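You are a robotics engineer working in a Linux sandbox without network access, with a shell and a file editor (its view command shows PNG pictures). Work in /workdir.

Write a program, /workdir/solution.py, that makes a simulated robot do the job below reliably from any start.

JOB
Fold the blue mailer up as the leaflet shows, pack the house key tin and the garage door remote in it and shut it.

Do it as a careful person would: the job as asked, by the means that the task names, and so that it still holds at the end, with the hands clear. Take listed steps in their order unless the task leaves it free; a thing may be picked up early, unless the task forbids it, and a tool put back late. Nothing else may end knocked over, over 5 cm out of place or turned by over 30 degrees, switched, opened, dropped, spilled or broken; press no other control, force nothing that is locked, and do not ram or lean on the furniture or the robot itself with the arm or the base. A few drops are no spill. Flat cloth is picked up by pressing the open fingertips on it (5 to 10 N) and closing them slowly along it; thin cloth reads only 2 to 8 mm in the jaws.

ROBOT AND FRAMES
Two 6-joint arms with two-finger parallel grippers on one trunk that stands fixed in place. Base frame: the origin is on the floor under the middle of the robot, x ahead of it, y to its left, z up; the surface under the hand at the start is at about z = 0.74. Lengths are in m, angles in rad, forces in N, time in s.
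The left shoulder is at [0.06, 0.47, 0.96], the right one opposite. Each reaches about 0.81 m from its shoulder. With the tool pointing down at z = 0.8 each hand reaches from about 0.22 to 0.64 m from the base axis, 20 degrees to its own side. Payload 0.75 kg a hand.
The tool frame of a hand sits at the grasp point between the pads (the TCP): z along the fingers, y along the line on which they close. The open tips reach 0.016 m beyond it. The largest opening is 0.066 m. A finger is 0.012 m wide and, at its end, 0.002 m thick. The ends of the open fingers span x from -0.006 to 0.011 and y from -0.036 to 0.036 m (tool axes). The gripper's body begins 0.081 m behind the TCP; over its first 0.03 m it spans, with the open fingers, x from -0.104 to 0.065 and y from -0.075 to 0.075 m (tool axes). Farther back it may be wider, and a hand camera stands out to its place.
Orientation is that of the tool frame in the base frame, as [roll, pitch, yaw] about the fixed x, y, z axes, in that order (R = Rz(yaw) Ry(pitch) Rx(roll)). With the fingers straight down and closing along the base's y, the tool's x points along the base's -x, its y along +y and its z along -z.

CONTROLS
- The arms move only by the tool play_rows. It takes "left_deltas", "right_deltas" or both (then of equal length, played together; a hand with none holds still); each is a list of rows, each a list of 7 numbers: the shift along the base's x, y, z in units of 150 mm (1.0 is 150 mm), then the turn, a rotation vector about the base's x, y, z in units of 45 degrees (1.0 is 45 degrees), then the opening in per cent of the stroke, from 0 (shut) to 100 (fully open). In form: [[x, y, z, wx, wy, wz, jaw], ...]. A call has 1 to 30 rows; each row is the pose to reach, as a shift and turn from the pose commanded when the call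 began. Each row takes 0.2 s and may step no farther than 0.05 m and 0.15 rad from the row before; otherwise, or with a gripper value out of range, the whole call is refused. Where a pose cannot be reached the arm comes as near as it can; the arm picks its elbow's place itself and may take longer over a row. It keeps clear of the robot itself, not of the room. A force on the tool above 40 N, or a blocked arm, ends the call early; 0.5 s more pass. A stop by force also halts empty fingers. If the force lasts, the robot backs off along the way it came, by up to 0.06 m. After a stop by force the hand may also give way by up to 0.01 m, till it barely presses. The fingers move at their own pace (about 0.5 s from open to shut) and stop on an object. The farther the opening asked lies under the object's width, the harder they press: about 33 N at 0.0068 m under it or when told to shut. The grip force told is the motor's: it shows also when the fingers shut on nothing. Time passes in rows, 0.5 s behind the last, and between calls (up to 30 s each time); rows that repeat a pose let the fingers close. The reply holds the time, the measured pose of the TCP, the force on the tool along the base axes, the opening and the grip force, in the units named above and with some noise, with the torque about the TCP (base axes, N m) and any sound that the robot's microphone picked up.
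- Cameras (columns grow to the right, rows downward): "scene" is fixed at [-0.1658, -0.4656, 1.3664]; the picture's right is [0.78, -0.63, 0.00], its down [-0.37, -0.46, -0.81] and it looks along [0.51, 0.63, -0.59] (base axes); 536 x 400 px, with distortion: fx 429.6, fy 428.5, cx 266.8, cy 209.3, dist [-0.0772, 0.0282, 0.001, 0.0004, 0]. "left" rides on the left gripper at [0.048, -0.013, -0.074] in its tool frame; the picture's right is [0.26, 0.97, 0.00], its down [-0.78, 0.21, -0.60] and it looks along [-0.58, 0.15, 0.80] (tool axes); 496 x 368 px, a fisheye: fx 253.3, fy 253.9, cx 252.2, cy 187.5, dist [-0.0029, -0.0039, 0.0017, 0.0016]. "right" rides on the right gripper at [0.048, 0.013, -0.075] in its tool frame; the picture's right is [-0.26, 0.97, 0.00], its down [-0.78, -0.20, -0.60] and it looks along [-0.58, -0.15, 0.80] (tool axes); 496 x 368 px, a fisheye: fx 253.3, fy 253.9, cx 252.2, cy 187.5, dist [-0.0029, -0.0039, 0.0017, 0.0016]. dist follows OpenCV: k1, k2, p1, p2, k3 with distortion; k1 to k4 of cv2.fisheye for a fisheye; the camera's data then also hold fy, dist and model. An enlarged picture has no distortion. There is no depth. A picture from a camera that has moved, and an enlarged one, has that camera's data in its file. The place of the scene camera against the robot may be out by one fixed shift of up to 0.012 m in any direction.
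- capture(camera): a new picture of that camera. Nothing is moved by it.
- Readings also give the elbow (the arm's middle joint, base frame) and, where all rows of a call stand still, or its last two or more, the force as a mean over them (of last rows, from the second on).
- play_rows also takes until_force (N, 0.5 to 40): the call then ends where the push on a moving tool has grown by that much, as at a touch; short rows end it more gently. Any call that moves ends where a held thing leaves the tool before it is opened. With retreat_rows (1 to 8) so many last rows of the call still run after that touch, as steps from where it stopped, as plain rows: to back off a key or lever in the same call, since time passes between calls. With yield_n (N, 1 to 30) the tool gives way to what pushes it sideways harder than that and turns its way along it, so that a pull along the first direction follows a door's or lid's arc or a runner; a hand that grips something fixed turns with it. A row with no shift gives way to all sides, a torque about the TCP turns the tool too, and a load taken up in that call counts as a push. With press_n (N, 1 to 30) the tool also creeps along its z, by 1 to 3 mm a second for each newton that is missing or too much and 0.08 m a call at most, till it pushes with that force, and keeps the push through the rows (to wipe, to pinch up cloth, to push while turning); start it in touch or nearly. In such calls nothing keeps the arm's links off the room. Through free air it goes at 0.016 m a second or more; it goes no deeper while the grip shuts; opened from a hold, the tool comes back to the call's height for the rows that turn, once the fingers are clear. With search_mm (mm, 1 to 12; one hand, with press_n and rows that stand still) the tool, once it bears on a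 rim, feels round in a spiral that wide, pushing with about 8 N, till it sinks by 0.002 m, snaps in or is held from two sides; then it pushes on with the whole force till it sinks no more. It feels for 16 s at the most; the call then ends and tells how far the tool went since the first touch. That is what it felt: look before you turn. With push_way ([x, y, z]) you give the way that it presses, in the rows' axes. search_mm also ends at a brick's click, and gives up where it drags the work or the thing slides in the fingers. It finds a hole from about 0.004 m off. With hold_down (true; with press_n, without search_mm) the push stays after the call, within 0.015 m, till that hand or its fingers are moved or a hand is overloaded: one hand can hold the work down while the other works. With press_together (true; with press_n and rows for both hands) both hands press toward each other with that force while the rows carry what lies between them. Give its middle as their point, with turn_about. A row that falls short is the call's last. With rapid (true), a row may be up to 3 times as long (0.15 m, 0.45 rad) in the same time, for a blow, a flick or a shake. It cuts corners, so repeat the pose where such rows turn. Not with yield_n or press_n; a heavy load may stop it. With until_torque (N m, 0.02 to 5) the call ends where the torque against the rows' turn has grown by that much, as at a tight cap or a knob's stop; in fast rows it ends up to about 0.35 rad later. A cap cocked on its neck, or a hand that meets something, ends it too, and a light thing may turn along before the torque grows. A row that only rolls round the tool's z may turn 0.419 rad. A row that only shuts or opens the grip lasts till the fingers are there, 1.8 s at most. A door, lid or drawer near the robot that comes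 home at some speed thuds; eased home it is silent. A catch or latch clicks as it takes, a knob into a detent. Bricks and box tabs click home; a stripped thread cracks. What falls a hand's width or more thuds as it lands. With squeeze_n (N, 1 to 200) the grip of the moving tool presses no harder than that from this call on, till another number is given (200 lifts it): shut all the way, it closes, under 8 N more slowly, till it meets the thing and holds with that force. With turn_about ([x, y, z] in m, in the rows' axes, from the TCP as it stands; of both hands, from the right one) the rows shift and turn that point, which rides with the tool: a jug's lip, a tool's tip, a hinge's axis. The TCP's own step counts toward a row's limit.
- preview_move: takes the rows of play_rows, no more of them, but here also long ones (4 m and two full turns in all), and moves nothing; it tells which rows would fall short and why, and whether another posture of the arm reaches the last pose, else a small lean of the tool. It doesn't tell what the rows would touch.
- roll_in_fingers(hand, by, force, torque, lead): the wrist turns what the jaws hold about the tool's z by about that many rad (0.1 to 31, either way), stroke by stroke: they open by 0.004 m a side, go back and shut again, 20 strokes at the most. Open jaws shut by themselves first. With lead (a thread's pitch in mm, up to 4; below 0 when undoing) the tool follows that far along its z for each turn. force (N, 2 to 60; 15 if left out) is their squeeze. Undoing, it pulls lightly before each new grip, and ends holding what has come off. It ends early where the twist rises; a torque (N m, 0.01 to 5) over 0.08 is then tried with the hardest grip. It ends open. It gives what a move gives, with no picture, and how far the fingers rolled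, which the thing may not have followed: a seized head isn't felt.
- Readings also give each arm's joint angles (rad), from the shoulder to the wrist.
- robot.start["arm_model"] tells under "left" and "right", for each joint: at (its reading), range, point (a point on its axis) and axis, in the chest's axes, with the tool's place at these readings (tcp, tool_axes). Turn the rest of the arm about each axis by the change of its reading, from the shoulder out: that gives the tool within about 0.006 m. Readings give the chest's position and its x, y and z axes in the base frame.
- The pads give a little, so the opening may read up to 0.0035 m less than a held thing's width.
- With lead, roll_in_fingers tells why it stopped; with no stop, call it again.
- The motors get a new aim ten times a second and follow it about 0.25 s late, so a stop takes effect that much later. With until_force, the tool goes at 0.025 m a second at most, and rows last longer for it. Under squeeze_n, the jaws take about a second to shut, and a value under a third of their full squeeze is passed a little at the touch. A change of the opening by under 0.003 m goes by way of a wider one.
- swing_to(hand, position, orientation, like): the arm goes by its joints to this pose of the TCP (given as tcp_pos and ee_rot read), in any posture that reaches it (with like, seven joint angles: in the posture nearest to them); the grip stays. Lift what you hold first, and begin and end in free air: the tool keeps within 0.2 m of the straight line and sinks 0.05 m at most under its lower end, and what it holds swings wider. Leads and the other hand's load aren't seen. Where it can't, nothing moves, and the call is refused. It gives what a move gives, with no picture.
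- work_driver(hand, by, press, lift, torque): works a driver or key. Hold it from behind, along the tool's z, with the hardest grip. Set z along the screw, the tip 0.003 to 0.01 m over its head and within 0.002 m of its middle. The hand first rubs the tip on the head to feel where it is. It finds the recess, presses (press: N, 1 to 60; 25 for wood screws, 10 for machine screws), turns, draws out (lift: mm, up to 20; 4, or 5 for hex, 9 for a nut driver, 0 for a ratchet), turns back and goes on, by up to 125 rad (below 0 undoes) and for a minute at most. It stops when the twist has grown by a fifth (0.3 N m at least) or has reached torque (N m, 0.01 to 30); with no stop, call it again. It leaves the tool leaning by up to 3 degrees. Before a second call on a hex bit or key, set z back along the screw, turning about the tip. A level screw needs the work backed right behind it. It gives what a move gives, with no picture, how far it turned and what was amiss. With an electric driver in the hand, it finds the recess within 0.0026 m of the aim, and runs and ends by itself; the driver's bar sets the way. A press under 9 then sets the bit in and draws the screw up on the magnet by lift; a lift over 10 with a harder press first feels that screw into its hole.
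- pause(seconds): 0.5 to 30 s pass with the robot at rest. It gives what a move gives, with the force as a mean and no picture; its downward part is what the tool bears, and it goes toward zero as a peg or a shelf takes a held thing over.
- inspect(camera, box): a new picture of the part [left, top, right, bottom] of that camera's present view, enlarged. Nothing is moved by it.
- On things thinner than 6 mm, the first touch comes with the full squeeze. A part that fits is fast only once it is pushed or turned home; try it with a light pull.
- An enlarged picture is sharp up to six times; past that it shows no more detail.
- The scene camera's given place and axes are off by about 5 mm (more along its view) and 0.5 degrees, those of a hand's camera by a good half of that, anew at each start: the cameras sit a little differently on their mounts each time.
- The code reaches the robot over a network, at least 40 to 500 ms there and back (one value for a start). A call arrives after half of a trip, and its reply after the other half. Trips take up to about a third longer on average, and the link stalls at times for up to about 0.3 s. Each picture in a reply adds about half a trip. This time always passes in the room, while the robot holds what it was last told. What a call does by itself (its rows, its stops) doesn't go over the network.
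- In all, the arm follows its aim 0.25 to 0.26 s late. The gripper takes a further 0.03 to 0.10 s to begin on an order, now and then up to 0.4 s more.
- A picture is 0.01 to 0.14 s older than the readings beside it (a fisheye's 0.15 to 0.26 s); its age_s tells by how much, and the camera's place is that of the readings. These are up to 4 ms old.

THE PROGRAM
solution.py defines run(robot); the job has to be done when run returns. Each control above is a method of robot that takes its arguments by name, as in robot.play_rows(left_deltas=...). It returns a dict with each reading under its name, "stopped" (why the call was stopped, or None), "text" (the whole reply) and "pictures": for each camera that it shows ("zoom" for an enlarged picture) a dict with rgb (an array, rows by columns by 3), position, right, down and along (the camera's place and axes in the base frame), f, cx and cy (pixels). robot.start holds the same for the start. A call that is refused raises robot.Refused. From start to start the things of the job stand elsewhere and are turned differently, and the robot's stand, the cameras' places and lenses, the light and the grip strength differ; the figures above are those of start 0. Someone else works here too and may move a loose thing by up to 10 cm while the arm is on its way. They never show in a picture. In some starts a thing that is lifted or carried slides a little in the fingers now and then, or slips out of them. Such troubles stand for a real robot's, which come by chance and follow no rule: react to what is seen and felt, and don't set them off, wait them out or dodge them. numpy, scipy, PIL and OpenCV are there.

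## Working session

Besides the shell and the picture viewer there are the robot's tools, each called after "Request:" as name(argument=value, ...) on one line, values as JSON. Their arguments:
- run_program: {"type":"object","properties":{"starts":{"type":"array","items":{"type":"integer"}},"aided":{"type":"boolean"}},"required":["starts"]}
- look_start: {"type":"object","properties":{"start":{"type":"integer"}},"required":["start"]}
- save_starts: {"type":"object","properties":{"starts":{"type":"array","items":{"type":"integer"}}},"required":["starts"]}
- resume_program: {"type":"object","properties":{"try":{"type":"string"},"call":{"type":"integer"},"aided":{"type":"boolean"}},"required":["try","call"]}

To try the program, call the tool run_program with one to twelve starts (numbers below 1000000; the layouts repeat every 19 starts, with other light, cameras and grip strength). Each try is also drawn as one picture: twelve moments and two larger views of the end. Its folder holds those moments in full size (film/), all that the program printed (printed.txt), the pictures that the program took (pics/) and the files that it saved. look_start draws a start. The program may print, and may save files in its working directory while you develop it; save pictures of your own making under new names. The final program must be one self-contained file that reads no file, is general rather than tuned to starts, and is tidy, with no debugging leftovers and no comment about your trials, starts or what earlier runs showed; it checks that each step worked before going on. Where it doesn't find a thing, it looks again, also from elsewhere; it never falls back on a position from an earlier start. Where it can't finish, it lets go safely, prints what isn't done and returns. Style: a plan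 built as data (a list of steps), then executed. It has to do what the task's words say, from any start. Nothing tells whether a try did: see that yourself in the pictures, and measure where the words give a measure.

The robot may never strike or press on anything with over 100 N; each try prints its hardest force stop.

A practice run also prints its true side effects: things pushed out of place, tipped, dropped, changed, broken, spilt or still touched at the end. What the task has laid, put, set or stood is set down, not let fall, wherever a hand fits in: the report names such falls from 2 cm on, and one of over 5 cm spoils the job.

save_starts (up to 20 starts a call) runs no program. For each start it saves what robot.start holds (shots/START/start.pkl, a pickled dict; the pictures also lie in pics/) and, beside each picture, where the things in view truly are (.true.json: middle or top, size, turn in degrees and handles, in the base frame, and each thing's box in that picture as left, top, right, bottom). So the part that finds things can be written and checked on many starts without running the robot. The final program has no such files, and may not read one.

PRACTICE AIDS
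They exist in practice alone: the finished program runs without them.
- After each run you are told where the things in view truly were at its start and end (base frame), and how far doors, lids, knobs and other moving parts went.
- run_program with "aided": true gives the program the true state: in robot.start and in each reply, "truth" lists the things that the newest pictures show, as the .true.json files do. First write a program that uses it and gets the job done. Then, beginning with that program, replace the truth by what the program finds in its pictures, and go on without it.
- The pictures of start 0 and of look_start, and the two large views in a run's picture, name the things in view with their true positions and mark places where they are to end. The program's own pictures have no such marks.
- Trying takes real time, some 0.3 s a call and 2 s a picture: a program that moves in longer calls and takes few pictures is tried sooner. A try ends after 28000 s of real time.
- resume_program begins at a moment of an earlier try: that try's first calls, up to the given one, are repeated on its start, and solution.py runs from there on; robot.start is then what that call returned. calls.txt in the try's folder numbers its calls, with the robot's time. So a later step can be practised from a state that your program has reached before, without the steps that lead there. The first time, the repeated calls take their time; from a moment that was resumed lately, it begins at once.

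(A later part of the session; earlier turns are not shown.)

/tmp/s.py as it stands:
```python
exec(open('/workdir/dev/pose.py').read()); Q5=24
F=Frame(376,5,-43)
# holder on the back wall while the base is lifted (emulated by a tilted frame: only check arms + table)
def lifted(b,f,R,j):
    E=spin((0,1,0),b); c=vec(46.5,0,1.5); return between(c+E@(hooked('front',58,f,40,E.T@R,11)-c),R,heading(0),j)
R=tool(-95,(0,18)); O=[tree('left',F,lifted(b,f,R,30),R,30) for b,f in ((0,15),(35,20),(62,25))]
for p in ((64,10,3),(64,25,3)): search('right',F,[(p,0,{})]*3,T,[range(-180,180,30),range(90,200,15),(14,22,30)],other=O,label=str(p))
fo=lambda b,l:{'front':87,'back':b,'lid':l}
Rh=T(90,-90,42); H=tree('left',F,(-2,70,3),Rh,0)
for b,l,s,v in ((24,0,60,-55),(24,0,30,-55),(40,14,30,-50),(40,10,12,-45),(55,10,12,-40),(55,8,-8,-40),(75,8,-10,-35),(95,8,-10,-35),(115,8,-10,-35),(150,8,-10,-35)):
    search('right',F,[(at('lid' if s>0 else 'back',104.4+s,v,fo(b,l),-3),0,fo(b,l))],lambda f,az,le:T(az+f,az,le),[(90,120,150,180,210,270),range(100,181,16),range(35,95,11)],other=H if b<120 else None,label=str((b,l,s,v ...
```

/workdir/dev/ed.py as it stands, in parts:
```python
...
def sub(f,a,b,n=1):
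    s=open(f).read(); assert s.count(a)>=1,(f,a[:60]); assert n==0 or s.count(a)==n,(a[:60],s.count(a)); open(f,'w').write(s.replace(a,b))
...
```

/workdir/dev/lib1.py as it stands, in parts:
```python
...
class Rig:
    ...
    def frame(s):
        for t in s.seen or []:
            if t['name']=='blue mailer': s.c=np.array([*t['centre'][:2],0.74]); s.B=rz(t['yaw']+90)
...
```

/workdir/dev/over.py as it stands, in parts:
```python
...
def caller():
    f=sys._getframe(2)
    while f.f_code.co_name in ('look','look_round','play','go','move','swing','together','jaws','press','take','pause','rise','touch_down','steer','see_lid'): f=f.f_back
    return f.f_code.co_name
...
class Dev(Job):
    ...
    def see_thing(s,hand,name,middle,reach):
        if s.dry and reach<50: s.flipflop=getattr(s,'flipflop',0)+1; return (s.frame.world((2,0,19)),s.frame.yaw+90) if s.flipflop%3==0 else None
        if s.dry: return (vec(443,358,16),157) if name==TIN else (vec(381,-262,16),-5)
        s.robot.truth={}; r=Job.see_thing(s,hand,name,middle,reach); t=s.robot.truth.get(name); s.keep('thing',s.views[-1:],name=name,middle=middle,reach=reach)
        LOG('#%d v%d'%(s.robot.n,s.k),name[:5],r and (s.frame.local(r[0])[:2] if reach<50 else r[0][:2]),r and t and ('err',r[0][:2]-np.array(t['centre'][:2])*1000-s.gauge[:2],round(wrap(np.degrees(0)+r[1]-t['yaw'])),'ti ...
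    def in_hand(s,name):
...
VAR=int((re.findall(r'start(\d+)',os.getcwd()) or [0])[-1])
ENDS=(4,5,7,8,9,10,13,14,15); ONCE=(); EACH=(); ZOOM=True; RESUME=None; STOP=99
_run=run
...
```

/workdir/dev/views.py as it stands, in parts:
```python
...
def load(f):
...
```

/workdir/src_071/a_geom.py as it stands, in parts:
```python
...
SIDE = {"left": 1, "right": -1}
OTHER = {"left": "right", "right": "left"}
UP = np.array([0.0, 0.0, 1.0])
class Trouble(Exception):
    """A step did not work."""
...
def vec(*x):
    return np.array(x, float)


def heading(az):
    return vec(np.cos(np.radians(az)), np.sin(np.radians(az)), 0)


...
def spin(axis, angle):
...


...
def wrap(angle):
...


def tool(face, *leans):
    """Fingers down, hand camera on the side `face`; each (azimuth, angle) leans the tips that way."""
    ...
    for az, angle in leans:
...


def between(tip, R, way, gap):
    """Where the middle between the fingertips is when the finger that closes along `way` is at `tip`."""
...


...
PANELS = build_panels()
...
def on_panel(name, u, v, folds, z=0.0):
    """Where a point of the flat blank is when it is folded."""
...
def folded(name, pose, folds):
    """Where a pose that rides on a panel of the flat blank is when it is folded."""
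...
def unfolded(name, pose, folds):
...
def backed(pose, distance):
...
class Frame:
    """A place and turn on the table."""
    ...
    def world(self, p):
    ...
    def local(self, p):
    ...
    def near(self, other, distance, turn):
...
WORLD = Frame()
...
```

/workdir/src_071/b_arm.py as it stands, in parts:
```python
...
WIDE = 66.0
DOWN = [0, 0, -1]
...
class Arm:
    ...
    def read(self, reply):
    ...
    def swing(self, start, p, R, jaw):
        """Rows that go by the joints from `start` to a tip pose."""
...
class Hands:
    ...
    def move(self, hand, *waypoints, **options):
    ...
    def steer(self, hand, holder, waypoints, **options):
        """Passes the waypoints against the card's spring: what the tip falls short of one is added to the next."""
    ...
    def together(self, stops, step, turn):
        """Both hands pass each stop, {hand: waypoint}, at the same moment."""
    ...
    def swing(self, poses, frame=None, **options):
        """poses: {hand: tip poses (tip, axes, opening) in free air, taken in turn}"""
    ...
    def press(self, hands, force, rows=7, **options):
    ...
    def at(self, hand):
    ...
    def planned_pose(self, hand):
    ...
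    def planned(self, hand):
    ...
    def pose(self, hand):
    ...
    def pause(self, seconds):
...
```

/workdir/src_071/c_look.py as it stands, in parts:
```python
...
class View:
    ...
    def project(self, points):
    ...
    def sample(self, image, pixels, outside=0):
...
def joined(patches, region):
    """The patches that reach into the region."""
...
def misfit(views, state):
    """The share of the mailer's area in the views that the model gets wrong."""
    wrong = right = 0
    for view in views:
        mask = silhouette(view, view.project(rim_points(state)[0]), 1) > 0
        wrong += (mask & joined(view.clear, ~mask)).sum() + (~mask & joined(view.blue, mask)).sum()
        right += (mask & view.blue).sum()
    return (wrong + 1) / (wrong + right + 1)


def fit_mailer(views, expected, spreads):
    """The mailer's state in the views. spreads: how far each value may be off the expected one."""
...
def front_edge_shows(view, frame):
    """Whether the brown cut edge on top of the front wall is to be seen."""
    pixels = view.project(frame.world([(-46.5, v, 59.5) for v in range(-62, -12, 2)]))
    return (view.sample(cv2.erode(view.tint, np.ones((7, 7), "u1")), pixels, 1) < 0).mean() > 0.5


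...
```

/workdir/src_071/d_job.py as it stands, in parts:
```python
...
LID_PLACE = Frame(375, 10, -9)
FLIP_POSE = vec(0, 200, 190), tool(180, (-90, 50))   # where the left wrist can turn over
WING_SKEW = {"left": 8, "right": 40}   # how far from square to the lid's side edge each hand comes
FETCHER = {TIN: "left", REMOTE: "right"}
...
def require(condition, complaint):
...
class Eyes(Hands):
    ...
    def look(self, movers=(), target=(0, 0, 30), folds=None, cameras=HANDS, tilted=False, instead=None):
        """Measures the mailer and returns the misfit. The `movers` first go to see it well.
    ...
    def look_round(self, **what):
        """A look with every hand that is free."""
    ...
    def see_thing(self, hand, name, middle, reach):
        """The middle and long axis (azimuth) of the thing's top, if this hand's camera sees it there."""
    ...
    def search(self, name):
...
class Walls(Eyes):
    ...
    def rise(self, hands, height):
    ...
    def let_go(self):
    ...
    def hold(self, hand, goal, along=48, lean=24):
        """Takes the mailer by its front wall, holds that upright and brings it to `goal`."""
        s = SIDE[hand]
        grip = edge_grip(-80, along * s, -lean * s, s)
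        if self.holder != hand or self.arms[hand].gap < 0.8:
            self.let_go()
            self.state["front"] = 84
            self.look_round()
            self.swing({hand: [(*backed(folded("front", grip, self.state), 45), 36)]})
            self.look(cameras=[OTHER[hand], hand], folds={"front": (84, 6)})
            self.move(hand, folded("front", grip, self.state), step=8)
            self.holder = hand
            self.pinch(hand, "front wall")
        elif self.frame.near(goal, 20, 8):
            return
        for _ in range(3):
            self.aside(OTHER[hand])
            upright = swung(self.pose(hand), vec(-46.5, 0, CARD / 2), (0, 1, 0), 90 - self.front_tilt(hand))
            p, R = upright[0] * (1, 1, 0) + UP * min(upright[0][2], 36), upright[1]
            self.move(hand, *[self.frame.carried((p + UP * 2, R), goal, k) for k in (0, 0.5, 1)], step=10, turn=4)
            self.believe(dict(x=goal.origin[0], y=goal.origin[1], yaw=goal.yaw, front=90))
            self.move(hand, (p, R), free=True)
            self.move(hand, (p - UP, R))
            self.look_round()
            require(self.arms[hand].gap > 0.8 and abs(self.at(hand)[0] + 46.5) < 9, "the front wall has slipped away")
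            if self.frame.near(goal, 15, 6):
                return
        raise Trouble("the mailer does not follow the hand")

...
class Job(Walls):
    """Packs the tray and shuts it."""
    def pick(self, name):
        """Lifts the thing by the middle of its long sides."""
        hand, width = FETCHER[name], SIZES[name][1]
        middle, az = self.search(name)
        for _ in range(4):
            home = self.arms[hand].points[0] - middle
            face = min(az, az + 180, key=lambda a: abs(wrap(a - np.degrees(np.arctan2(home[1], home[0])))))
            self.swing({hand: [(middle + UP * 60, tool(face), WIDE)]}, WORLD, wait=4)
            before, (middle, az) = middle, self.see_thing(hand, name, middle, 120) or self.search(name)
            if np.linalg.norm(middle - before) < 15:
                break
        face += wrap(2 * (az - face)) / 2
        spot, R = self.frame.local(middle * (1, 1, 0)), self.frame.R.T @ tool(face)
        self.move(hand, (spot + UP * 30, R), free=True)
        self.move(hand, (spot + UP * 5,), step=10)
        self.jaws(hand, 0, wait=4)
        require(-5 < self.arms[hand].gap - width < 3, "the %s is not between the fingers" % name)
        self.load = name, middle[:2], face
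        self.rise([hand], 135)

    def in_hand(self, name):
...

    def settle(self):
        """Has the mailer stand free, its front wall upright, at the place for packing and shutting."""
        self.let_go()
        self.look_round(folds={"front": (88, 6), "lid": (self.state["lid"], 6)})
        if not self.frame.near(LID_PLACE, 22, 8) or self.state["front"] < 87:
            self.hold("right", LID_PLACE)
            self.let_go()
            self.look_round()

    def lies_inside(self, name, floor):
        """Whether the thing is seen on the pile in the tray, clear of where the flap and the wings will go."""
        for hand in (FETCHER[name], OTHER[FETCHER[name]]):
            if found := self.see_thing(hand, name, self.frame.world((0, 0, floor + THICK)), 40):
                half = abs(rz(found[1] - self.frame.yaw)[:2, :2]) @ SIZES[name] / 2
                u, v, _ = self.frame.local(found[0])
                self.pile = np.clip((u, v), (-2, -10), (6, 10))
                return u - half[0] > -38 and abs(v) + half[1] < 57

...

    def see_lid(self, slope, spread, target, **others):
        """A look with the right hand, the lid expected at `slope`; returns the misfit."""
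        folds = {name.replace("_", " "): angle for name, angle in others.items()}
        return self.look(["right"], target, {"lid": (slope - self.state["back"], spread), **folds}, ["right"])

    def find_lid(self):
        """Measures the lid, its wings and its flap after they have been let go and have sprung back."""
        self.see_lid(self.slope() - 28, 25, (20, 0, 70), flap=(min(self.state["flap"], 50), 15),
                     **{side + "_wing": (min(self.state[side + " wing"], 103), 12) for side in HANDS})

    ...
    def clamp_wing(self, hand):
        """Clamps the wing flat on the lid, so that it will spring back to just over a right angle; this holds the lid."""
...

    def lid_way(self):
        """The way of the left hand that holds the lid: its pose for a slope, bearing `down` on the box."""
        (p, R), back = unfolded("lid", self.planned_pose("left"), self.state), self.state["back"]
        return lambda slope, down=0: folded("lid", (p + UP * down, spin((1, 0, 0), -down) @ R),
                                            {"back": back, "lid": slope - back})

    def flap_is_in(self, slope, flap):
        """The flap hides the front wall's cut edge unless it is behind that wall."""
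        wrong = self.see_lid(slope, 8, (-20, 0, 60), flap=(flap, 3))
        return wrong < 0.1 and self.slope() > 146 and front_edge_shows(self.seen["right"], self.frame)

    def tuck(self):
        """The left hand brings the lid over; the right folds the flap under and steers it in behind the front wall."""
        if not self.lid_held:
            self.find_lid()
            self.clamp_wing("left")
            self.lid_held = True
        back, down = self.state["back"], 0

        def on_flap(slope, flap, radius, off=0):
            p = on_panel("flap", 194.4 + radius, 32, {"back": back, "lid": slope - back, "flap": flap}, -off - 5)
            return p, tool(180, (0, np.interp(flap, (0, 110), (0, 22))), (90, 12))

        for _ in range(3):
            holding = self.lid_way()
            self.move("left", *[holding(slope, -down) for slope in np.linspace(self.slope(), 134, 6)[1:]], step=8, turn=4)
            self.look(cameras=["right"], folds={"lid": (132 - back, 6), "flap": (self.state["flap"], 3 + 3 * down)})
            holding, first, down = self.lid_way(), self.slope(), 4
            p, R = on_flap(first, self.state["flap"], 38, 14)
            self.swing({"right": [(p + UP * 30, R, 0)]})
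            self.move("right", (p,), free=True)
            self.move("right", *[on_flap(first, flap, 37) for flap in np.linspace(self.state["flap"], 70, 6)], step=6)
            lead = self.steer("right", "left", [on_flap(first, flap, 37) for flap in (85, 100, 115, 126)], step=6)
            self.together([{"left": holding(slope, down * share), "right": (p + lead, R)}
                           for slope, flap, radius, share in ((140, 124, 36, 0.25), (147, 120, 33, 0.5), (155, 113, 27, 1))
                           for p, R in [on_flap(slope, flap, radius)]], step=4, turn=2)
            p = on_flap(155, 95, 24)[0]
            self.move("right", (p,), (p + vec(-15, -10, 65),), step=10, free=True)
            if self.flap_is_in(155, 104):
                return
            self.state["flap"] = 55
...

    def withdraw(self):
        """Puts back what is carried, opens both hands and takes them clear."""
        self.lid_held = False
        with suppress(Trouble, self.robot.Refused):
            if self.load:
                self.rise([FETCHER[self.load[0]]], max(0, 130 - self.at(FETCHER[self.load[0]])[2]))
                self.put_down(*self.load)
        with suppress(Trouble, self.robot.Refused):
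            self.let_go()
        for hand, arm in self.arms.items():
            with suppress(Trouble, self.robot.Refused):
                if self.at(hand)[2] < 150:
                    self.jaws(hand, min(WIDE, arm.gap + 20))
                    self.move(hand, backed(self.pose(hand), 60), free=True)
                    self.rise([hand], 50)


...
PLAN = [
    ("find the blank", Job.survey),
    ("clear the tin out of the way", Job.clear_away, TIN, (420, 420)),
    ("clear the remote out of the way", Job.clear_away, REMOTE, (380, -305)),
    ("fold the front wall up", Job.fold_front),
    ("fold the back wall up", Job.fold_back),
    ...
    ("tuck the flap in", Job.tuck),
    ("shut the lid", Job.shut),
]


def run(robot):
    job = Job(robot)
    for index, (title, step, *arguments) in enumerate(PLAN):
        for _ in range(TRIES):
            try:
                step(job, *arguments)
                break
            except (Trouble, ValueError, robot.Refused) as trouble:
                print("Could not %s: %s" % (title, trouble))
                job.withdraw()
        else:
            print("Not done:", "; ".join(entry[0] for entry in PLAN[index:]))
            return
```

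View /workdir/pics/m0.png

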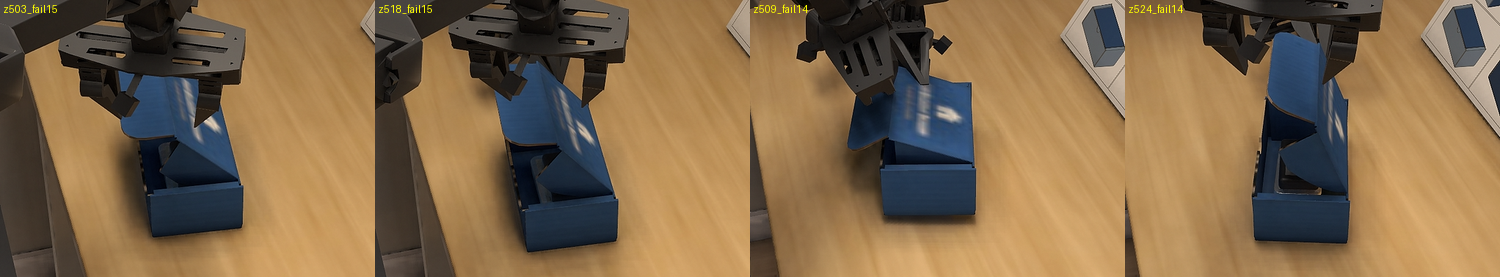

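```bash
cd /workdir && cat > dev/e13a.py <<'EOF'
exec(open('/workdir/dev/ed.py').read())
sub(C,'''        wrong += (mask & joined(view.clear, ~mask)).sum() + (~mask & joined(view.blue, mask)).sum()
''','''        clear = cv2.morphologyEx(view.clear.astype("u1"), cv2.MORPH_OPEN, np.ones((5, 5), "u1")) > 0
        wrong += (mask & joined(clear, ~mask)).sum() + (~mask & joined(view.blue, mask)).sum()
''')
sub(C,'''    pixels = view.project(frame.world([(-46.5, v, 59.5) for v in range(-62, -12, 2)]))
    return (view.sample(cv2.erode(view.tint, np.ones((7, 7), "u1")), pixels, 1) < 0).mean() > 0.5
''','''    pixels = view.project(frame.world([[(u, v, 59.5) for v in range(-62, -12, 2)] for u in (-54, -50, -46.5)]))
    return (view.sample(cv2.erode(view.tint, np.ones((7, 7), "u1")), pixels, 1) < 0).any(0).mean() > 0.5
''')
sub(D,'''            self.state["front"] = 84
            self.look_round()
            self.swing({hand: [(*backed(folded("front", grip, self.state), 45), 36)]})
            self.look(cameras=[OTHER[hand], hand], folds={"front": (84, 6)})
            self.move(hand, folded("front", grip, self.state), step=8)
''','''            self.state["front"] = 86
            self.look_round()
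            p, R = folded("front", grip, self.state)
            self.swing({hand: [(*backed((p - vec(0, 7 * s, -4), R), 45), 36)]})
            self.look(cameras=[OTHER[hand], hand])
            self.move(hand, backed((p - vec(0, 7 * s, 0), R), 30), (p, R), step=8)
''')
between(D,'''        middle, az = self.search(name)
        for _ in range(4):''','''        self.move(hand, (spot + UP * 5,), step=10)''','''        middle, az = self.search(name)
        for _ in range(5):
            home = self.arms[hand].points[0] - middle
            face = min(az, az + 180, key=lambda a: abs(wrap(a - np.degrees(np.arctan2(home[1], home[0])))))
            self.swing({hand: [(middle + UP * 60, tool(face), WIDE)]}, WORLD, wait=4)
            before, (middle, az) = middle, self.see_thing(hand, name, middle, 120) or self.search(name)
            if np.linalg.norm(middle - before) > 15:
                continue
            face += wrap(2 * (az - face)) / 2
            spot = self.frame.local(middle * (1, 1, 0))
            self.move(hand, (spot + UP * 30, self.frame.R.T @ tool(face)), free=True, wait=4)
            if (close := self.see_thing(hand, name, middle, 12)) and np.linalg.norm(close[0] - middle) < 6:
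                break
            self.rise([hand], 50)
        else:
            raise Trouble("the %s does not stay in sight" % name)
''')
between(D,'''    def settle(self):''','''    def lies_inside(''','''    def settle(self):
        """Has the mailer stand free at the place for packing and shutting."""
        self.let_go()
        self.look_round(folds={"front": (86, 1), "lid": (self.state["lid"], 6)})
        if not self.frame.near(LID_PLACE, 22, 8):
            self.hold("right", LID_PLACE)
            self.let_go()
            self.look_round()

''')
between(D,'''    def see_lid(''','''    def find_lid(''','''    def see_lid(self, slope, spread, target, instead=None, **others):
        """A look with the right hand, the lid expected at `slope`; returns the misfit."""
        folds = {name.replace("_", " "): angle for name, angle in others.items()}
        return self.look(["right"], target, {"lid": (slope - self.state["back"], spread), **folds}, ["right"],
                         instead=instead)

''')
between(D,'''    def lid_way(''','''    def withdraw(''','''    def lid_way(self):
        """The way of the left hand that holds the lid: its pose for a slope, bearing `down` on the box."""
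        (p, R), back = unfolded("lid", self.planned_pose("left"), self.state), self.state["back"]
        return lambda slope, down=0: folded("lid", (p + UP * down, spin((1, 0, 0), -down) @ R),
                                            {"back": back, "lid": slope - back})

    def flap_is_in(self, slope, flap):
        """Unless it is behind the front wall, the flap stands out of the mailer's outline."""
        self.state["back"] = 90
        wrong = self.see_lid(slope, 8, (-20, 0, 60), {"lid": (55, 20), "flap": (45, 20)}, flap=(flap, 2))
        return wrong < 0.1 and self.slope() > 146 and self.state["flap"] > 84

    def bring_lid_over(self, back, lift):
        holding = self.lid_way()
        self.move("left", *[holding(slope, -lift) for slope in np.linspace(self.slope(), 134, 6)[1:]], step=8, turn=4)
        self.look(cameras=["right"], folds={"back": (back, 1), "lid": (134 - back, 6),
                                            "flap": (min(self.state["flap"], 55), 3 + 3 * lift)})

    def push_flap_in(self):
        """The right hand folds the flap as far as the wings let it, and keeps it there while the lid comes down."""
        holding, back, first, start = self.lid_way(), self.state["back"], self.slope(), self.state["flap"]

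        def on_flap(slope, flap, radius, off=0):
            p = on_panel("flap", 194.4 + radius, 32, {"back": back, "lid": slope - back, "flap": flap}, -off - 7)
            return p, tool(180, (0, np.interp(flap, (0, 110), (0, 22))), (90, 12))

        p, R = on_flap(first, start, 40, 14)
        self.swing({"right": [(p + UP * 30, R, 0)]})
        self.move("right", (p,), free=True)
        lead = self.steer("right", "left", [on_flap(first + 1, flap, np.interp(flap, (40, 134), (40, 32)))
                                            for flap in (10, 32, 54, 76, 96, 115, 134) if flap > start], step=6)
        self.together([{"left": holding(slope, down), "right": (p + lead, R)}
                       for slope, flap, radius, down in ((143, 133, 31, 1), (150, 130, 27, 2), (158, 125, 22, 4))
                       for p, R in [on_flap(slope, flap, radius)]], step=4, turn=2)
        p = on_flap(158, 100, 20)[0]
        self.move("right", (p,), (p + vec(-15, -10, 65),), step=10, free=True)

    def tuck(self):
        """The left hand brings the lid over, and the right steers the flap in behind the front wall."""
        if not self.lid_held:
            self.find_lid()
            self.clamp_wing("left")
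            self.lid_held = True
        for back, lift in ((max(self.state["back"], 87), 0), (90, 4), (90, 4)):
            self.bring_lid_over(back, lift)
            self.push_flap_in()
            if self.flap_is_in(158, 103) and front_edge_shows(self.seen["right"], self.frame):
                return
        raise Trouble("the flap has not gone in")

    def is_shut(self):
        return self.flap_is_in(181, 88) and self.slope() > 175

    def shut(self):
        """The right hand takes the lid over from the left and presses it home."""
        if not self.lid_held and not self.flap_is_in(170, 95):
            self.tuck()
        R, on_lid = tool(180, (90, 12)), lambda off: on_panel("lid", 176, -8, self.state, -off)
        self.swing({"right": [(on_lid(0) + UP * 45, R, 0)]})
        self.move("right", (on_lid(0) + UP * 15,), free=True)
        self.press(["right"], 4, rows=10, hold_down=True)
        if self.lid_held:
            self.lid_held = False
            (p, R), up = self.pose("left"), on_lid(1) - on_lid(0)
            self.move("left", (p + up * 3, R, 16), wait=2)
            self.move("left", (p + up * 3 - R[:, 2] * 60,), (p + up * 50 - R[:, 2] * 100,), step=8, free=True)
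            self.state["left wing"] = 103
        self.press(["right"], 9, rows=22, hold_down=True)
        self.pause(5)
        self.rise(["right"], 70)
        require(self.is_shut(), "the lid does not stay shut")

    def square_up(self):
        """With one finger pressed on the lid, the other draws in the front wall, which the flap has splayed."""
        if self.slope() < 175:
            self.shut()
        R = tool(-90, (0, 20))
        spread = lambda z, jaw: (between(vec(-6, -25, z), R, heading(180), jaw), R, jaw)
        self.swing({"right": [spread(120, WIDE)]})
        self.move("right", spread(95, WIDE), free=True)
        self.move("right", spread(65, WIDE), step=8)
        self.press(["right"], 6)
        z = (self.at("right") - spread(0, WIDE)[0])[2]
        self.move("right", *[spread(z, jaw) for jaw in (58, 52, 46, 40, 34)], step=2, wait=4, press_n=6, push_way=DOWN)
        self.move("right", spread(z, 56), spread(z + 60, 56), step=8, free=True)
        self.pause(10)
        require(self.is_shut(), "the lid has come open again")

    def park(self):
        for hand, s in SIDE.items():
            with suppress(Trouble, self.robot.Refused):
                self.move(hand, (self.planned(hand) + vec(0, 50 * s, 50),), free=True)

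''')
sub(D,'''    ("shut the lid", Job.shut),
''','''    ("shut the lid", Job.shut),
    ("square the front wall", Job.square_up),
''')
sub(D,'''            print("Not done:", "; ".join(entry[0] for entry in PLAN[index:]))
            return''','''            print("Not done:", "; ".join(entry[0] for entry in PLAN[index:]))
            break
    job.park()''')
sub(O,"ENDS=(4,5,7,8,9,10,13,14,15)","ENDS=(4,5,7,8,9,10,13,14,15,16)")
sub(O,"if s.dry and reach<50:","if s.dry and 20<reach<50:")
sub(O,"r and (s.frame.local(r[0])[:2] if reach<50 else r[0][:2])","r and (s.frame.local(r[0])[:2] if 20<reach<50 else r[0][:2])")
sub(O,"'steer','see_lid')","'steer','see_lid','flap_is_in')")
EOF
python dev/e13a.py && cat dev/ed.py mk && grep -n "def tool" -A12 src/a_geom.py
```

```text
A,B,C,D=['/workdir/src/%s.py'%n for n in ('a_geom','b_arm','c_look','d_job')]; O='/workdir/dev/over.py'
def sub(f,a,b,n=1):
    s=open(f).read(); assert s.count(a)>=1,(f,a[:60]); assert n==0 or s.count(a)==n,(a[:60],s.count(a)); open(f,'w').write(s.replace(a,b))
def between(f,a,b,new):
    s=open(f).read(); i=s.index(a); j=s.index(b,i); open(f,'w').write(s[:i]+new+s[j:])
#!/bin/bash
# mk [python lines] : development solution.py ; mk final : the real one
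cd /workdir; cat src/a_geom.py src/b_arm.py src/c_look.py src/d_job.py > solution.py
[ "$1" = final ] || { cat dev/over.py; printf '%s\n' "$@"; } >> solution.py
52:def tool(face, *leans):
53-    """Fingers down, hand camera on the side `face`; each (azimuth, angle) leans the tips that way."""
54-    R = rz(face) @ np.diag([1.0, -1.0, -1.0])
55-    for az, angle in leans:
56-        R = spin(heading(az - 90), angle) @ R
57-    return R
58-
59-
60-def between(tip, R, way, gap):
61-    """Where the middle between the fingertips is when the finger that closes along `way` is at `tip`."""
62-    return np.asarray(tip, float) + R[:, 1] * np.sign(R[:, 1] @ way) * gap / 2
63-
64-
```

```bash
cd /workdir && sed -i 's/for jaw in (58, 52, 46, 40, 34)\], step=2/for jaw in (58, 52, 46, 40, 34)], step=5/' src/d_job.py && ./mk "EACH=('push_flap_in','shut','square_up')" TRIES=2 && cat > dev/fin.py <<'EOF'
exec(open('/workdir/dev/views.py').read())
for f in sorted(glob.glob('/workdir/runs/071_start*/v*_flap_is_in.pkl')):
    d,V=load(f); T=d['truth']; E=d['expected']; sl=158 if E['flap']>100 else 181 if E['flap']<95 else 170
    def fit(case):
        ex={**E,'back':90,'front':86,**{n:a for n,(a,_) in case.items()}}
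        sp={"x": 20, "y": 20, "yaw": 8, **{n:3 for n in PANELS if abs(ex.get(n,0))>4},**{n:s for n,(_,s) in case.items()}}
        st=fit_mailer(V,ex,sp); return misfit(V,st),st
    a=fit({'lid':(sl-90,8),'flap':({158:103,181:88,170:95}[sl],2)}); b=fit({'lid':(55,20),'flap':(45,20)})
    w,st=b if b[0]<0.65*a[0]-0.003 else a
    print(f[-32:-15],sl,'true lid %.0f flap %.0f'%(T['lid']+T.get('back',90),T.get('flap',0)),'| %.3f %.3f'%(a[0],b[0]),'slope %.0f flap %.0f'%(st['lid']+90,st['flap']),'dx %.0f %.0f %.0f'%(st['x']-T['x'],st['y']-T['y'],st['yaw']-T['yaw']),front_edge_shows(V[0],Frame(st['x'],st['y'],st['yaw'])))
EOF
python dev/fin.py & python dev/dry.py 2>&1 | tail -30 | cut -c1-200; wait; rm -f dev.txt
```

```text
/071_start38/v058 158 true lid 159 flap 104 | 0.019 0.044 slope 158 flap 103 dx 1 1 -0 True
/071_start38/v059 181 true lid 182 flap 0 | 0.013 0.037 slope 179 flap 88 dx 2 1 -0 True
/071_start39/v052 158 true lid 158 flap 102 | 0.009 0.174 slope 157 flap 103 dx 1 1 1 True
/071_start39/v053 181 true lid 183 flap 0 | 0.019 0.019 slope 179 flap 88 dx 2 0 -0 True
/071_start40/v054 158 true lid 158 flap 98 | 0.018 0.031 slope 159 flap 103 dx 0 1 -0 True
/071_start40/v055 181 true lid 185 flap 0 | 0.018 0.018 slope 180 flap 88 dx 1 1 -1 True
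/071_start40/v056 170 true lid 185 flap 84 | 0.025 0.042 slope 174 flap 95 dx 1 1 -1 True
/071_start41/v057 158 true lid 156 flap 104 | 0.018 0.156 slope 156 flap 103 dx -0 0 -0 True
/071_start41/v058 181 true lid 135 flap 46 | 0.090 0.033 slope 134 flap 29 dx -0 0 0 True
/071_start41/v059 170 true lid 134 flap 46 | 0.063 0.008 slope 134 flap 48 dx -1 1 0 True
/071_start42/v056 158 true lid 158 flap 104 | 0.009 0.206 slope 157 flap 103 dx 0 1 1 True
/071_start42/v057 181 true lid 182 flap 0 | 0.009 0.041 slope 179 flap 88 dx 2 1 -0 True
/071_start42/v058 170 true lid 182 flap 0 | 0.008 0.043 slope 174 flap 95 dx 1 1 -0 True
/071_start42/v059 181 true lid 182 flap 0 | 0.010 0.045 slope 182 flap 88 dx 1 1 -0 True
/071_start43/v055 158 true lid 158 flap 25 | 0.192 0.006 slope 155 flap 27 dx 0 -0 0 False
/071_start43/v057 158 true lid 158 flap 44 | 0.181 0.100 slope 123 flap 89 dx -21 3 16 True
/071_start45/v055 158 true lid 157 flap 96 | 0.013 0.020 slope 158 flap 103 dx 4 1 -0 True
/071_start45/v056 181 true lid 183 flap 0 | 0.017 0.039 slope 180 flap 88 dx 3 2 0 True
/071_start47/v061 158 true lid 159 flap 102 | 0.026 0.032 slope 159 flap 103 dx 2 0 -1 True
/071_start47/v062 181 true lid 183 flap 0 | 0.031 0.084 slope 179 flap 88 dx 2 0 -1 True
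#176 seat:1134 (10 rows)  l.d405/r.wrist=-2@9
#177 seat:1137 (3 rows)  l.d405/r.wrist=-2@1
#178 seat:1138 (6 rows)  r.d405/flap=3@1 l.d405/r.wrist=-2@1
#180 seat:1134 (10 rows)  l.d405/r.wrist=-2@9
#181 seat:1137 (3 rows)  l.d405/r.wrist=-2@1
#182 seat:1138 (6 rows)  r.d405/flap=3@1 l.d405/r.wrist=-2@1
#184 seat:1134 (10 rows)  l.d405/r.wrist=-2@9
#185 seat:1137 (3 rows)  l.d405/r.wrist=-2@1
#186 seat:1138 (6 rows)  r.d405/flap=3@1 l.d405/r.wrist=-2@1
== 10 fold_side
#213 seat:1134 (10 rows)  l.wrist/r.d405=1@9
#214 seat:1137 (3 rows)  l.wrist/r.d405=1@1
#215 seat:1138 (6 rows)  l.d405/flap=3@1 l.wrist/r.d405=0@1
#217 seat:1134 (10 rows)  l.wrist/r.d405=1@9
#218 seat:1137 (3 rows)  l.wrist/r.d405=1@1
#219 seat:1138 (6 rows)  l.d405/flap=3@1 l.wrist/r.d405=0@1
#221 seat:1134 (10 rows)  l.wrist/r.d405=1@9
#222 seat:1137 (3 rows)  l.wrist/r.d405=1@1
#223 seat:1138 (6 rows)  l.d405/flap=3@1 l.wrist/r.d405=0@1
== 11 pack
== 12 pack
== 13 fold_wings
flip [  8.  30.   0. 110. -98. -86.  48.]
== 14 tuck
#314 steer:377 (2 rows)  r.bar/flap=-1@2
#315 push_flap_in:1366 (14 rows)  r.bar/flap=-1@13
#316 push_flap_in:1370 (9 rows)  r.bar/flap=2@1
== 15 shut
== 16 square_up
time 734 s, 334 calls
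```

```bash
cd /workdir && cat > dev/e13b.py <<'EOF'
exec(open('/workdir/dev/ed.py').read())
between(D,'''    def see_lid(''','''    def find_lid(''','''    def see_lid(self, slope, spread, target, **others):
        """A look with the right hand, the lid expected at `slope`."""
        folds = {name.replace("_", " "): angle for name, angle in others.items()}
        self.look(["right"], target, {"lid": (slope - self.state["back"], spread), **folds}, ["right"])

''')
between(D,'''    def flap_is_in(''','''    def bring_lid_over(''','''    def flap_is_in(self, slope, flap, viewpoint):
        """Unless it is behind the front wall, the flap stands out of the mailer's outline."""
        self.state["back"] = 90
        self.swing({"right": [(*viewpoint, WIDE)]})
        wrong = self.look(cameras=["right"], folds={"lid": (slope - 90, 8), "flap": (flap, 2)},
                          instead={"lid": (55, 20), "flap": (45, 20)})
        return wrong < 0.1 and self.slope() > 146 and self.state["flap"] > 84

''')
sub(D,'self.flap_is_in(158, 103) and','self.flap_is_in(158, 103, HIGH_VIEW) and')
sub(D,'return self.flap_is_in(181, 88) and self.slope() > 175','return self.flap_is_in(176, 90, LOW_VIEW) and self.slope() > 176')
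sub(D,'self.flap_is_in(170, 95)','self.flap_is_in(170, 95, LOW_VIEW)')
sub(D,'''WING_SKEW =''','''HIGH_VIEW = vec(-55, -115, 200), tool(-105, (75, 20))   # for the right camera, of the lid
LOW_VIEW = vec(-35, -125, 100), tool(-100, (80, 30))
WING_SKEW =''')
sub(D,'if self.slope() < 175:','if self.slope() <= 176:')
EOF
python dev/e13b.py && ./mk "EACH=('push_flap_in','shut','square_up')" TRIES=2 && python dev/dry.py 2>&1 | tail -12 | cut -c1-200; rm -f dev.txt
```

```text
#223 seat:1140 (6 rows)  l.d405/flap=3@1 l.wrist/r.d405=0@1
== 11 pack
== 12 pack
== 13 fold_wings
flip [  8.  30.   0. 110. -98. -86.  48.]
== 14 tuck
#314 steer:377 (2 rows)  r.bar/flap=-1@2
#315 push_flap_in:1369 (14 rows)  r.bar/flap=-1@13
#316 push_flap_in:1373 (9 rows)  r.bar/flap=2@1
== 15 shut
== 16 square_up
time 761 s, 341 calls
```

Request:
run_program(starts=[43,44,46,48,49,50,51,52,53,54,55,56], aided=true)

```text
start 43: the program ran to its end; ended at 833 s after 486 calls; force stops 0; side effects: none; picture: runs/072_start43/film.png
truly, at the start (base frame, m): blue mailer middle [0.311, 0.112, 0.741], turned -76.0 degrees; house key tin middle [0.419, 0.461, 0.748], turned 177.0 degrees; blue mailer inside top [0.315, 0.113, 0.743], turned -76.0 degrees; garage door remote middle [0.348, -0.242, 0.748], turned 40.0 degrees; blue mailer right inner wall middle [0.354, -0.059, 0.741], turned to -0.0 degrees (shut 90.0, open 0.0); blue mailer right wall top middle [0.346, -0.029, 0.741], turned to -0.0 degrees (shut 90.0, open 0.0); blue mailer right outer wall middle [0.338, 0.003, 0.741], turned to -0.0 degrees (shut 90.0, open 0.0); blue mailer right back ear middle [0.407, 0.033, 0.741], turned to 0.0 degrees (shut 90.0, open 0.0); blue mailer right front ear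 middle [0.264, -0.003, 0.741], turned to -0.0 degrees (shut 90.0, open 0.0); blue mailer right lid wing middle [0.478, 0.058, 0.741], turned to 0.0 degrees (shut 90.0, open 0.0); blue mailer back wall middle [0.384, 0.13, 0.741], turned to -0.0 degrees (shut 90.0, open 0.0); blue mailer front wall middle [0.238, 0.093, 0.741], turned to 0.0 degrees (shut 90.0, open 0.0); blue mailer lid middle [0.456, 0.149, 0.741], turned to -0.0 degrees (shut 90.0, open 0.0); blue mailer left back ear middle [0.358, 0.227, 0.741], turned to 0.0 degrees (shut 90.0, open 0.0); blue mailer left lid wing middle [0.432, 0.238, 0.741], turned to 0.0 degrees (shut 90.0, open 0.0); blue mailer left wall top middle [0.275, 0.252, 0.741], turned to -0.0 degrees (shut 90.0, open 0.0)
truly, at the end (base frame, m): blue mailer middle [0.389, 0.02, 0.741], turned -100.0 degrees; house key tin middle [0.387, 0.02, 0.751], turned 82.0 degrees; blue mailer inside top [0.393, 0.019, 0.743], turned -100.0 degrees; garage door remote middle [0.386, 0.015, 0.767], turned 82.0 degrees; blue mailer right wall top middle [0.376, -0.059, 0.8], turned to 89.8 degrees (shut 90.0, open 0.0); blue mailer right outer wall middle [0.375, -0.063, 0.771], turned to 89.5 degrees (shut 90.0, open 0.0); blue mailer right front ear middle [0.349, -0.055, 0.769], turned to 89.4 degrees (shut 90.0, open 0.0); blue mailer right inner wall middle [0.376, -0.056, 0.771], turned to 89.5 degrees (shut 90.0, open 0.0); blue mailer right lid wing middle [0.379, -0.047, 0.777], turned to 103.2 degrees (shut 90.0, open 0.0); blue mailer left wall top middle [0.403, 0.099, 0.799], turned to 91.1 degrees (shut 90.0, open 0.0); blue mailer right back ear middle [0.401, -0.064, 0.768], turned to 89.4 degrees (shut 90.0, open 0.0);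 blue mailer left outer wall middle [0.403, 0.102, 0.771], turned to 89.5 degrees (shut 90.0, open 0.0); blue mailer left inner wall middle [0.402, 0.095, 0.771], turned to 88.2 degrees (shut 90.0, open 0.0); blue mailer left front ear middle [0.376, 0.103, 0.769], turned to 89.4 degrees (shut 90.0, open 0.0); blue mailer left lid wing middle [0.402, 0.086, 0.777], turned to 103.2 degrees (shut 90.0, open 0.0); blue mailer lid middle [0.389, 0.02, 0.797], turned to 91.6 degrees (shut 90.0, open 0.0)
truly, parts that move: blue mailer right inner wall turns from 90 (shut) to 0 (open) degrees: -0 at the start, -0 to 110.3 on the way, 89.5 at the end; blue mailer right wall top turns from 90 (shut) to 0 (open) degrees: -0 at the start, -0.5 to 91.7 on the way, 89.8 at the end; blue mailer right outer wall turns from 90 (shut) to 0 (open) degrees: -0 at the start, -0 to 90.6 on the way, 89.5 at the end; blue mailer right back ear turns from 90 (shut) to 0 (open) degrees: 0 at the start, -31.7 to 172 on the way, 89.4 at the end; blue mailer right front ear turns from 90 (shut) to 0 (open) degrees: -0 at the start, -73.4 to 149.6 on the way, 89.4 at the end; blue mailer right lid wing turns from 90 (shut) to 0 (open) degrees: 0 at the start, -1.2 to 172 on the way, 103.2 at the end; blue mailer back wall turns from 90 (shut) to 0 (open) degrees: -0 at the start, -0.4 to 150.4 on the way, 91.3 at the end; blue mailer front wall turns from 90 (shut) to 0 (open) degrees: 0 at the start, -2.5 to 159.7 on the way, 89.1 at the end
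t 833.2

start 44: the program ran to its end; ended at 1051 s after 577 calls; force stops 0; side effects: none; picture: runs/072_start44/film.png
truly, at the start (base frame, m): blue mailer middle [0.411, 0.11, 0.741], turned -69.0 degrees; house key tin middle [0.483, 0.463, 0.748], turned 179.0 degrees; blue mailer inside top [0.415, 0.111, 0.743], turned -69.0 degrees; garage door remote middle [0.527, -0.255, 0.748], turned 33.0 degrees; blue mailer left inner wall middle [0.348, 0.275, 0.741], turned to -0.0 degrees (shut 90.0, open 0.0); blue mailer left wall top middle [0.36, 0.245, 0.741], turned to -0.0 degrees (shut 90.0, open 0.0); blue mailer left outer wall middle [0.371, 0.215, 0.741], turned to -0.0 degrees (shut 90.0, open 0.0); blue mailer left back ear middle [0.445, 0.23, 0.741], turned to 0.0 degrees (shut 90.0, open 0.0); blue mailer right front ear middle [0.378, -0.01, 0.741], turned to -0.0 degrees (shut 90.0, open 0.0); blue mailer left front ear middle [0.307, 0.177, 0.741], turned to -0.0 degrees (shut 90.0, open 0.0); blue mailer front wall middle [0.341, 0.083, 0.741], turned to 0.0 degrees (shut 90.0, open 0.0); blue mailer left lid wing middle [0.517, 0.25, 0.741], turned to 0.0 degrees (shut 90.0, open 0.0); blue mailer right outer wall middle [0.452, 0.005, 0.741], turned to -0.0 degrees (shut 90.0, open 0.0); blue mailer back wall middle [0.482, 0.137, 0.741], turned to -0.0 degrees (shut 90.0, open 0.0); blue mailer right wall top middle [0.463, -0.025, 0.741], turned to -0.0 degrees (shut 90.0, open 0.0); blue mailer right inner wall middle [0.474, -0.055, 0.741], turned to -0.0 degrees (shut 90.0, open 0.0)
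truly, at the end (base frame, m): blue mailer middle [0.404, 0.009, 0.741], turned -90.0 degrees; house key tin middle [0.4, 0.012, 0.751], turned 92.0 degrees; blue mailer inside top [0.408, 0.009, 0.743], turned -90.0 degrees; garage door remote middle [0.404, 0.007, 0.767], turned 92.0 degrees; blue mailer right wall top middle [0.404, -0.071, 0.8], turned to 86.3 degrees (shut 90.0, open 0.0); blue mailer left wall top middle [0.405, 0.089, 0.799], turned to 91.7 degrees (shut 90.0, open 0.0); blue mailer right outer wall middle [0.404, -0.074, 0.771], turned to 89.5 degrees (shut 90.0, open 0.0); blue mailer right front ear middle [0.377, -0.071, 0.769], turned to 89.4 degrees (shut 90.0, open 0.0); blue mailer right inner wall middle [0.404, -0.067, 0.772], turned to 92.9 degrees (shut 90.0, open 0.0); blue mailer right lid wing middle [0.406, -0.058, 0.777], turned to 103.2 degrees (shut 90.0, open 0.0); blue mailer right back ear middle [0.43, -0.071, 0.769], turned to 89.4 degrees (shut 90.0, open 0.0); blue mailer left outer wall middle [0.405, 0.093, 0.771], turned to 89.5 degrees (shut 90.0, open 0.0); blue mailer left inner wall middle [0.405, 0.086, 0.771], turned to 87.6 degrees (shut 90.0, open 0.0); blue mailer left lid wing middle [0.407, 0.076, 0.777], turned to 103.2 degrees (shut 90.0, open 0.0); blue mailer lid middle [0.405, 0.009, 0.797], turned to 91.8 degrees (shut 90.0, open 0.0); blue mailer front wall middle [0.357, 0.01, 0.77], turned to 89.1 degrees (shut 90.0, open 0.0)
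truly, parts that move: blue mailer left inner wall turns from 90 (shut) to 0 (open) degrees: -0 at the start, -0 to 110.4 on the way, 87.6 at the end; blue mailer left wall top turns from 90 (shut) to 0 (open) degrees: -0 at the start, -0 to 91.9 on the way, 91.7 at the end; blue mailer left outer wall turns from 90 (shut) to 0 (open) degrees: -0 at the start, -2.6 to 90.5 on the way, 89.5 at the end; blue mailer left back ear turns from 90 (shut) to 0 (open) degrees: 0 at the start, -31.2 to 172 on the way, 89.4 at the end; blue mailer right front ear turns from 90 (shut) to 0 (open) degrees: -0 at the start, -67.8 to 148.7 on the way, 89.4 at the end; blue mailer left front ear turns from 90 (shut) to 0 (open) degrees: -0 at the start, -91 to 147.2 on the way, 89.4 at the end; blue mailer front wall turns from 90 (shut) to 0 (open) degrees: 0 at the start, -1.2 to 158 on the way, 89.1 at the end; blue mailer left lid wing turns from 90 (shut) to 0 (open) degrees: 0 at the start, -1.6 to 172 on the way, 103.2 at the end
Could not fold the wings in: the right wing is not clamped on the lid
Could not square the front wall: the lid has come open again
Could not square the front wall: the lid does not stay shut
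Not done: square the front wall
t 1051.0

start 46: the program ran to its end; ended at 808 s after 477 calls; force stops 0; side effects: none; picture: runs/072_start46/film.png
truly, at the start (base frame, m): blue mailer middle [0.422, 0.102, 0.741], turned -66.0 degrees; house key tin middle [0.505, 0.338, 0.748], turned 42.0 degrees; blue mailer inside top [0.426, 0.104, 0.743], turned -66.0 degrees; garage door remote middle [0.447, -0.245, 0.748], turned 59.0 degrees; blue mailer left wall top middle [0.364, 0.235, 0.741], turned to -0.0 degrees (shut 90.0, open 0.0); blue mailer left outer wall middle [0.377, 0.205, 0.741], turned to -0.0 degrees (shut 90.0, open 0.0); blue mailer left inner wall middle [0.351, 0.263, 0.741], turned to -0.0 degrees (shut 90.0, open 0.0); blue mailer left front ear middle [0.314, 0.164, 0.741], turned to -0.0 degrees (shut 90.0, open 0.0); blue mailer left back ear middle [0.449, 0.224, 0.741], turned to 0.0 degrees (shut 90.0, open 0.0); blue mailer right front ear middle [0.395, -0.019, 0.741], turned to -0.0 degrees (shut 90.0, open 0.0); blue mailer front wall middle [0.354, 0.072, 0.741], turned to 0.0 degrees (shut 90.0, open 0.0); blue mailer back wall middle [0.492, 0.133, 0.741], turned to -0.0 degrees (shut 90.0, open 0.0); blue mailer left lid wing middle [0.521, 0.248, 0.741], turned to 0.0 degrees (shut 90.0, open 0.0); blue mailer right outer wall middle [0.468, -0.001, 0.741], turned to -0.0 degrees (shut 90.0, open 0.0); blue mailer right wall top middle [0.481, -0.03, 0.741], turned to -0.0 degrees (shut 90.0, open 0.0); blue mailer right inner wall middle [0.494, -0.059, 0.741], turned to -0.0 degrees (shut 90.0, open 0.0)
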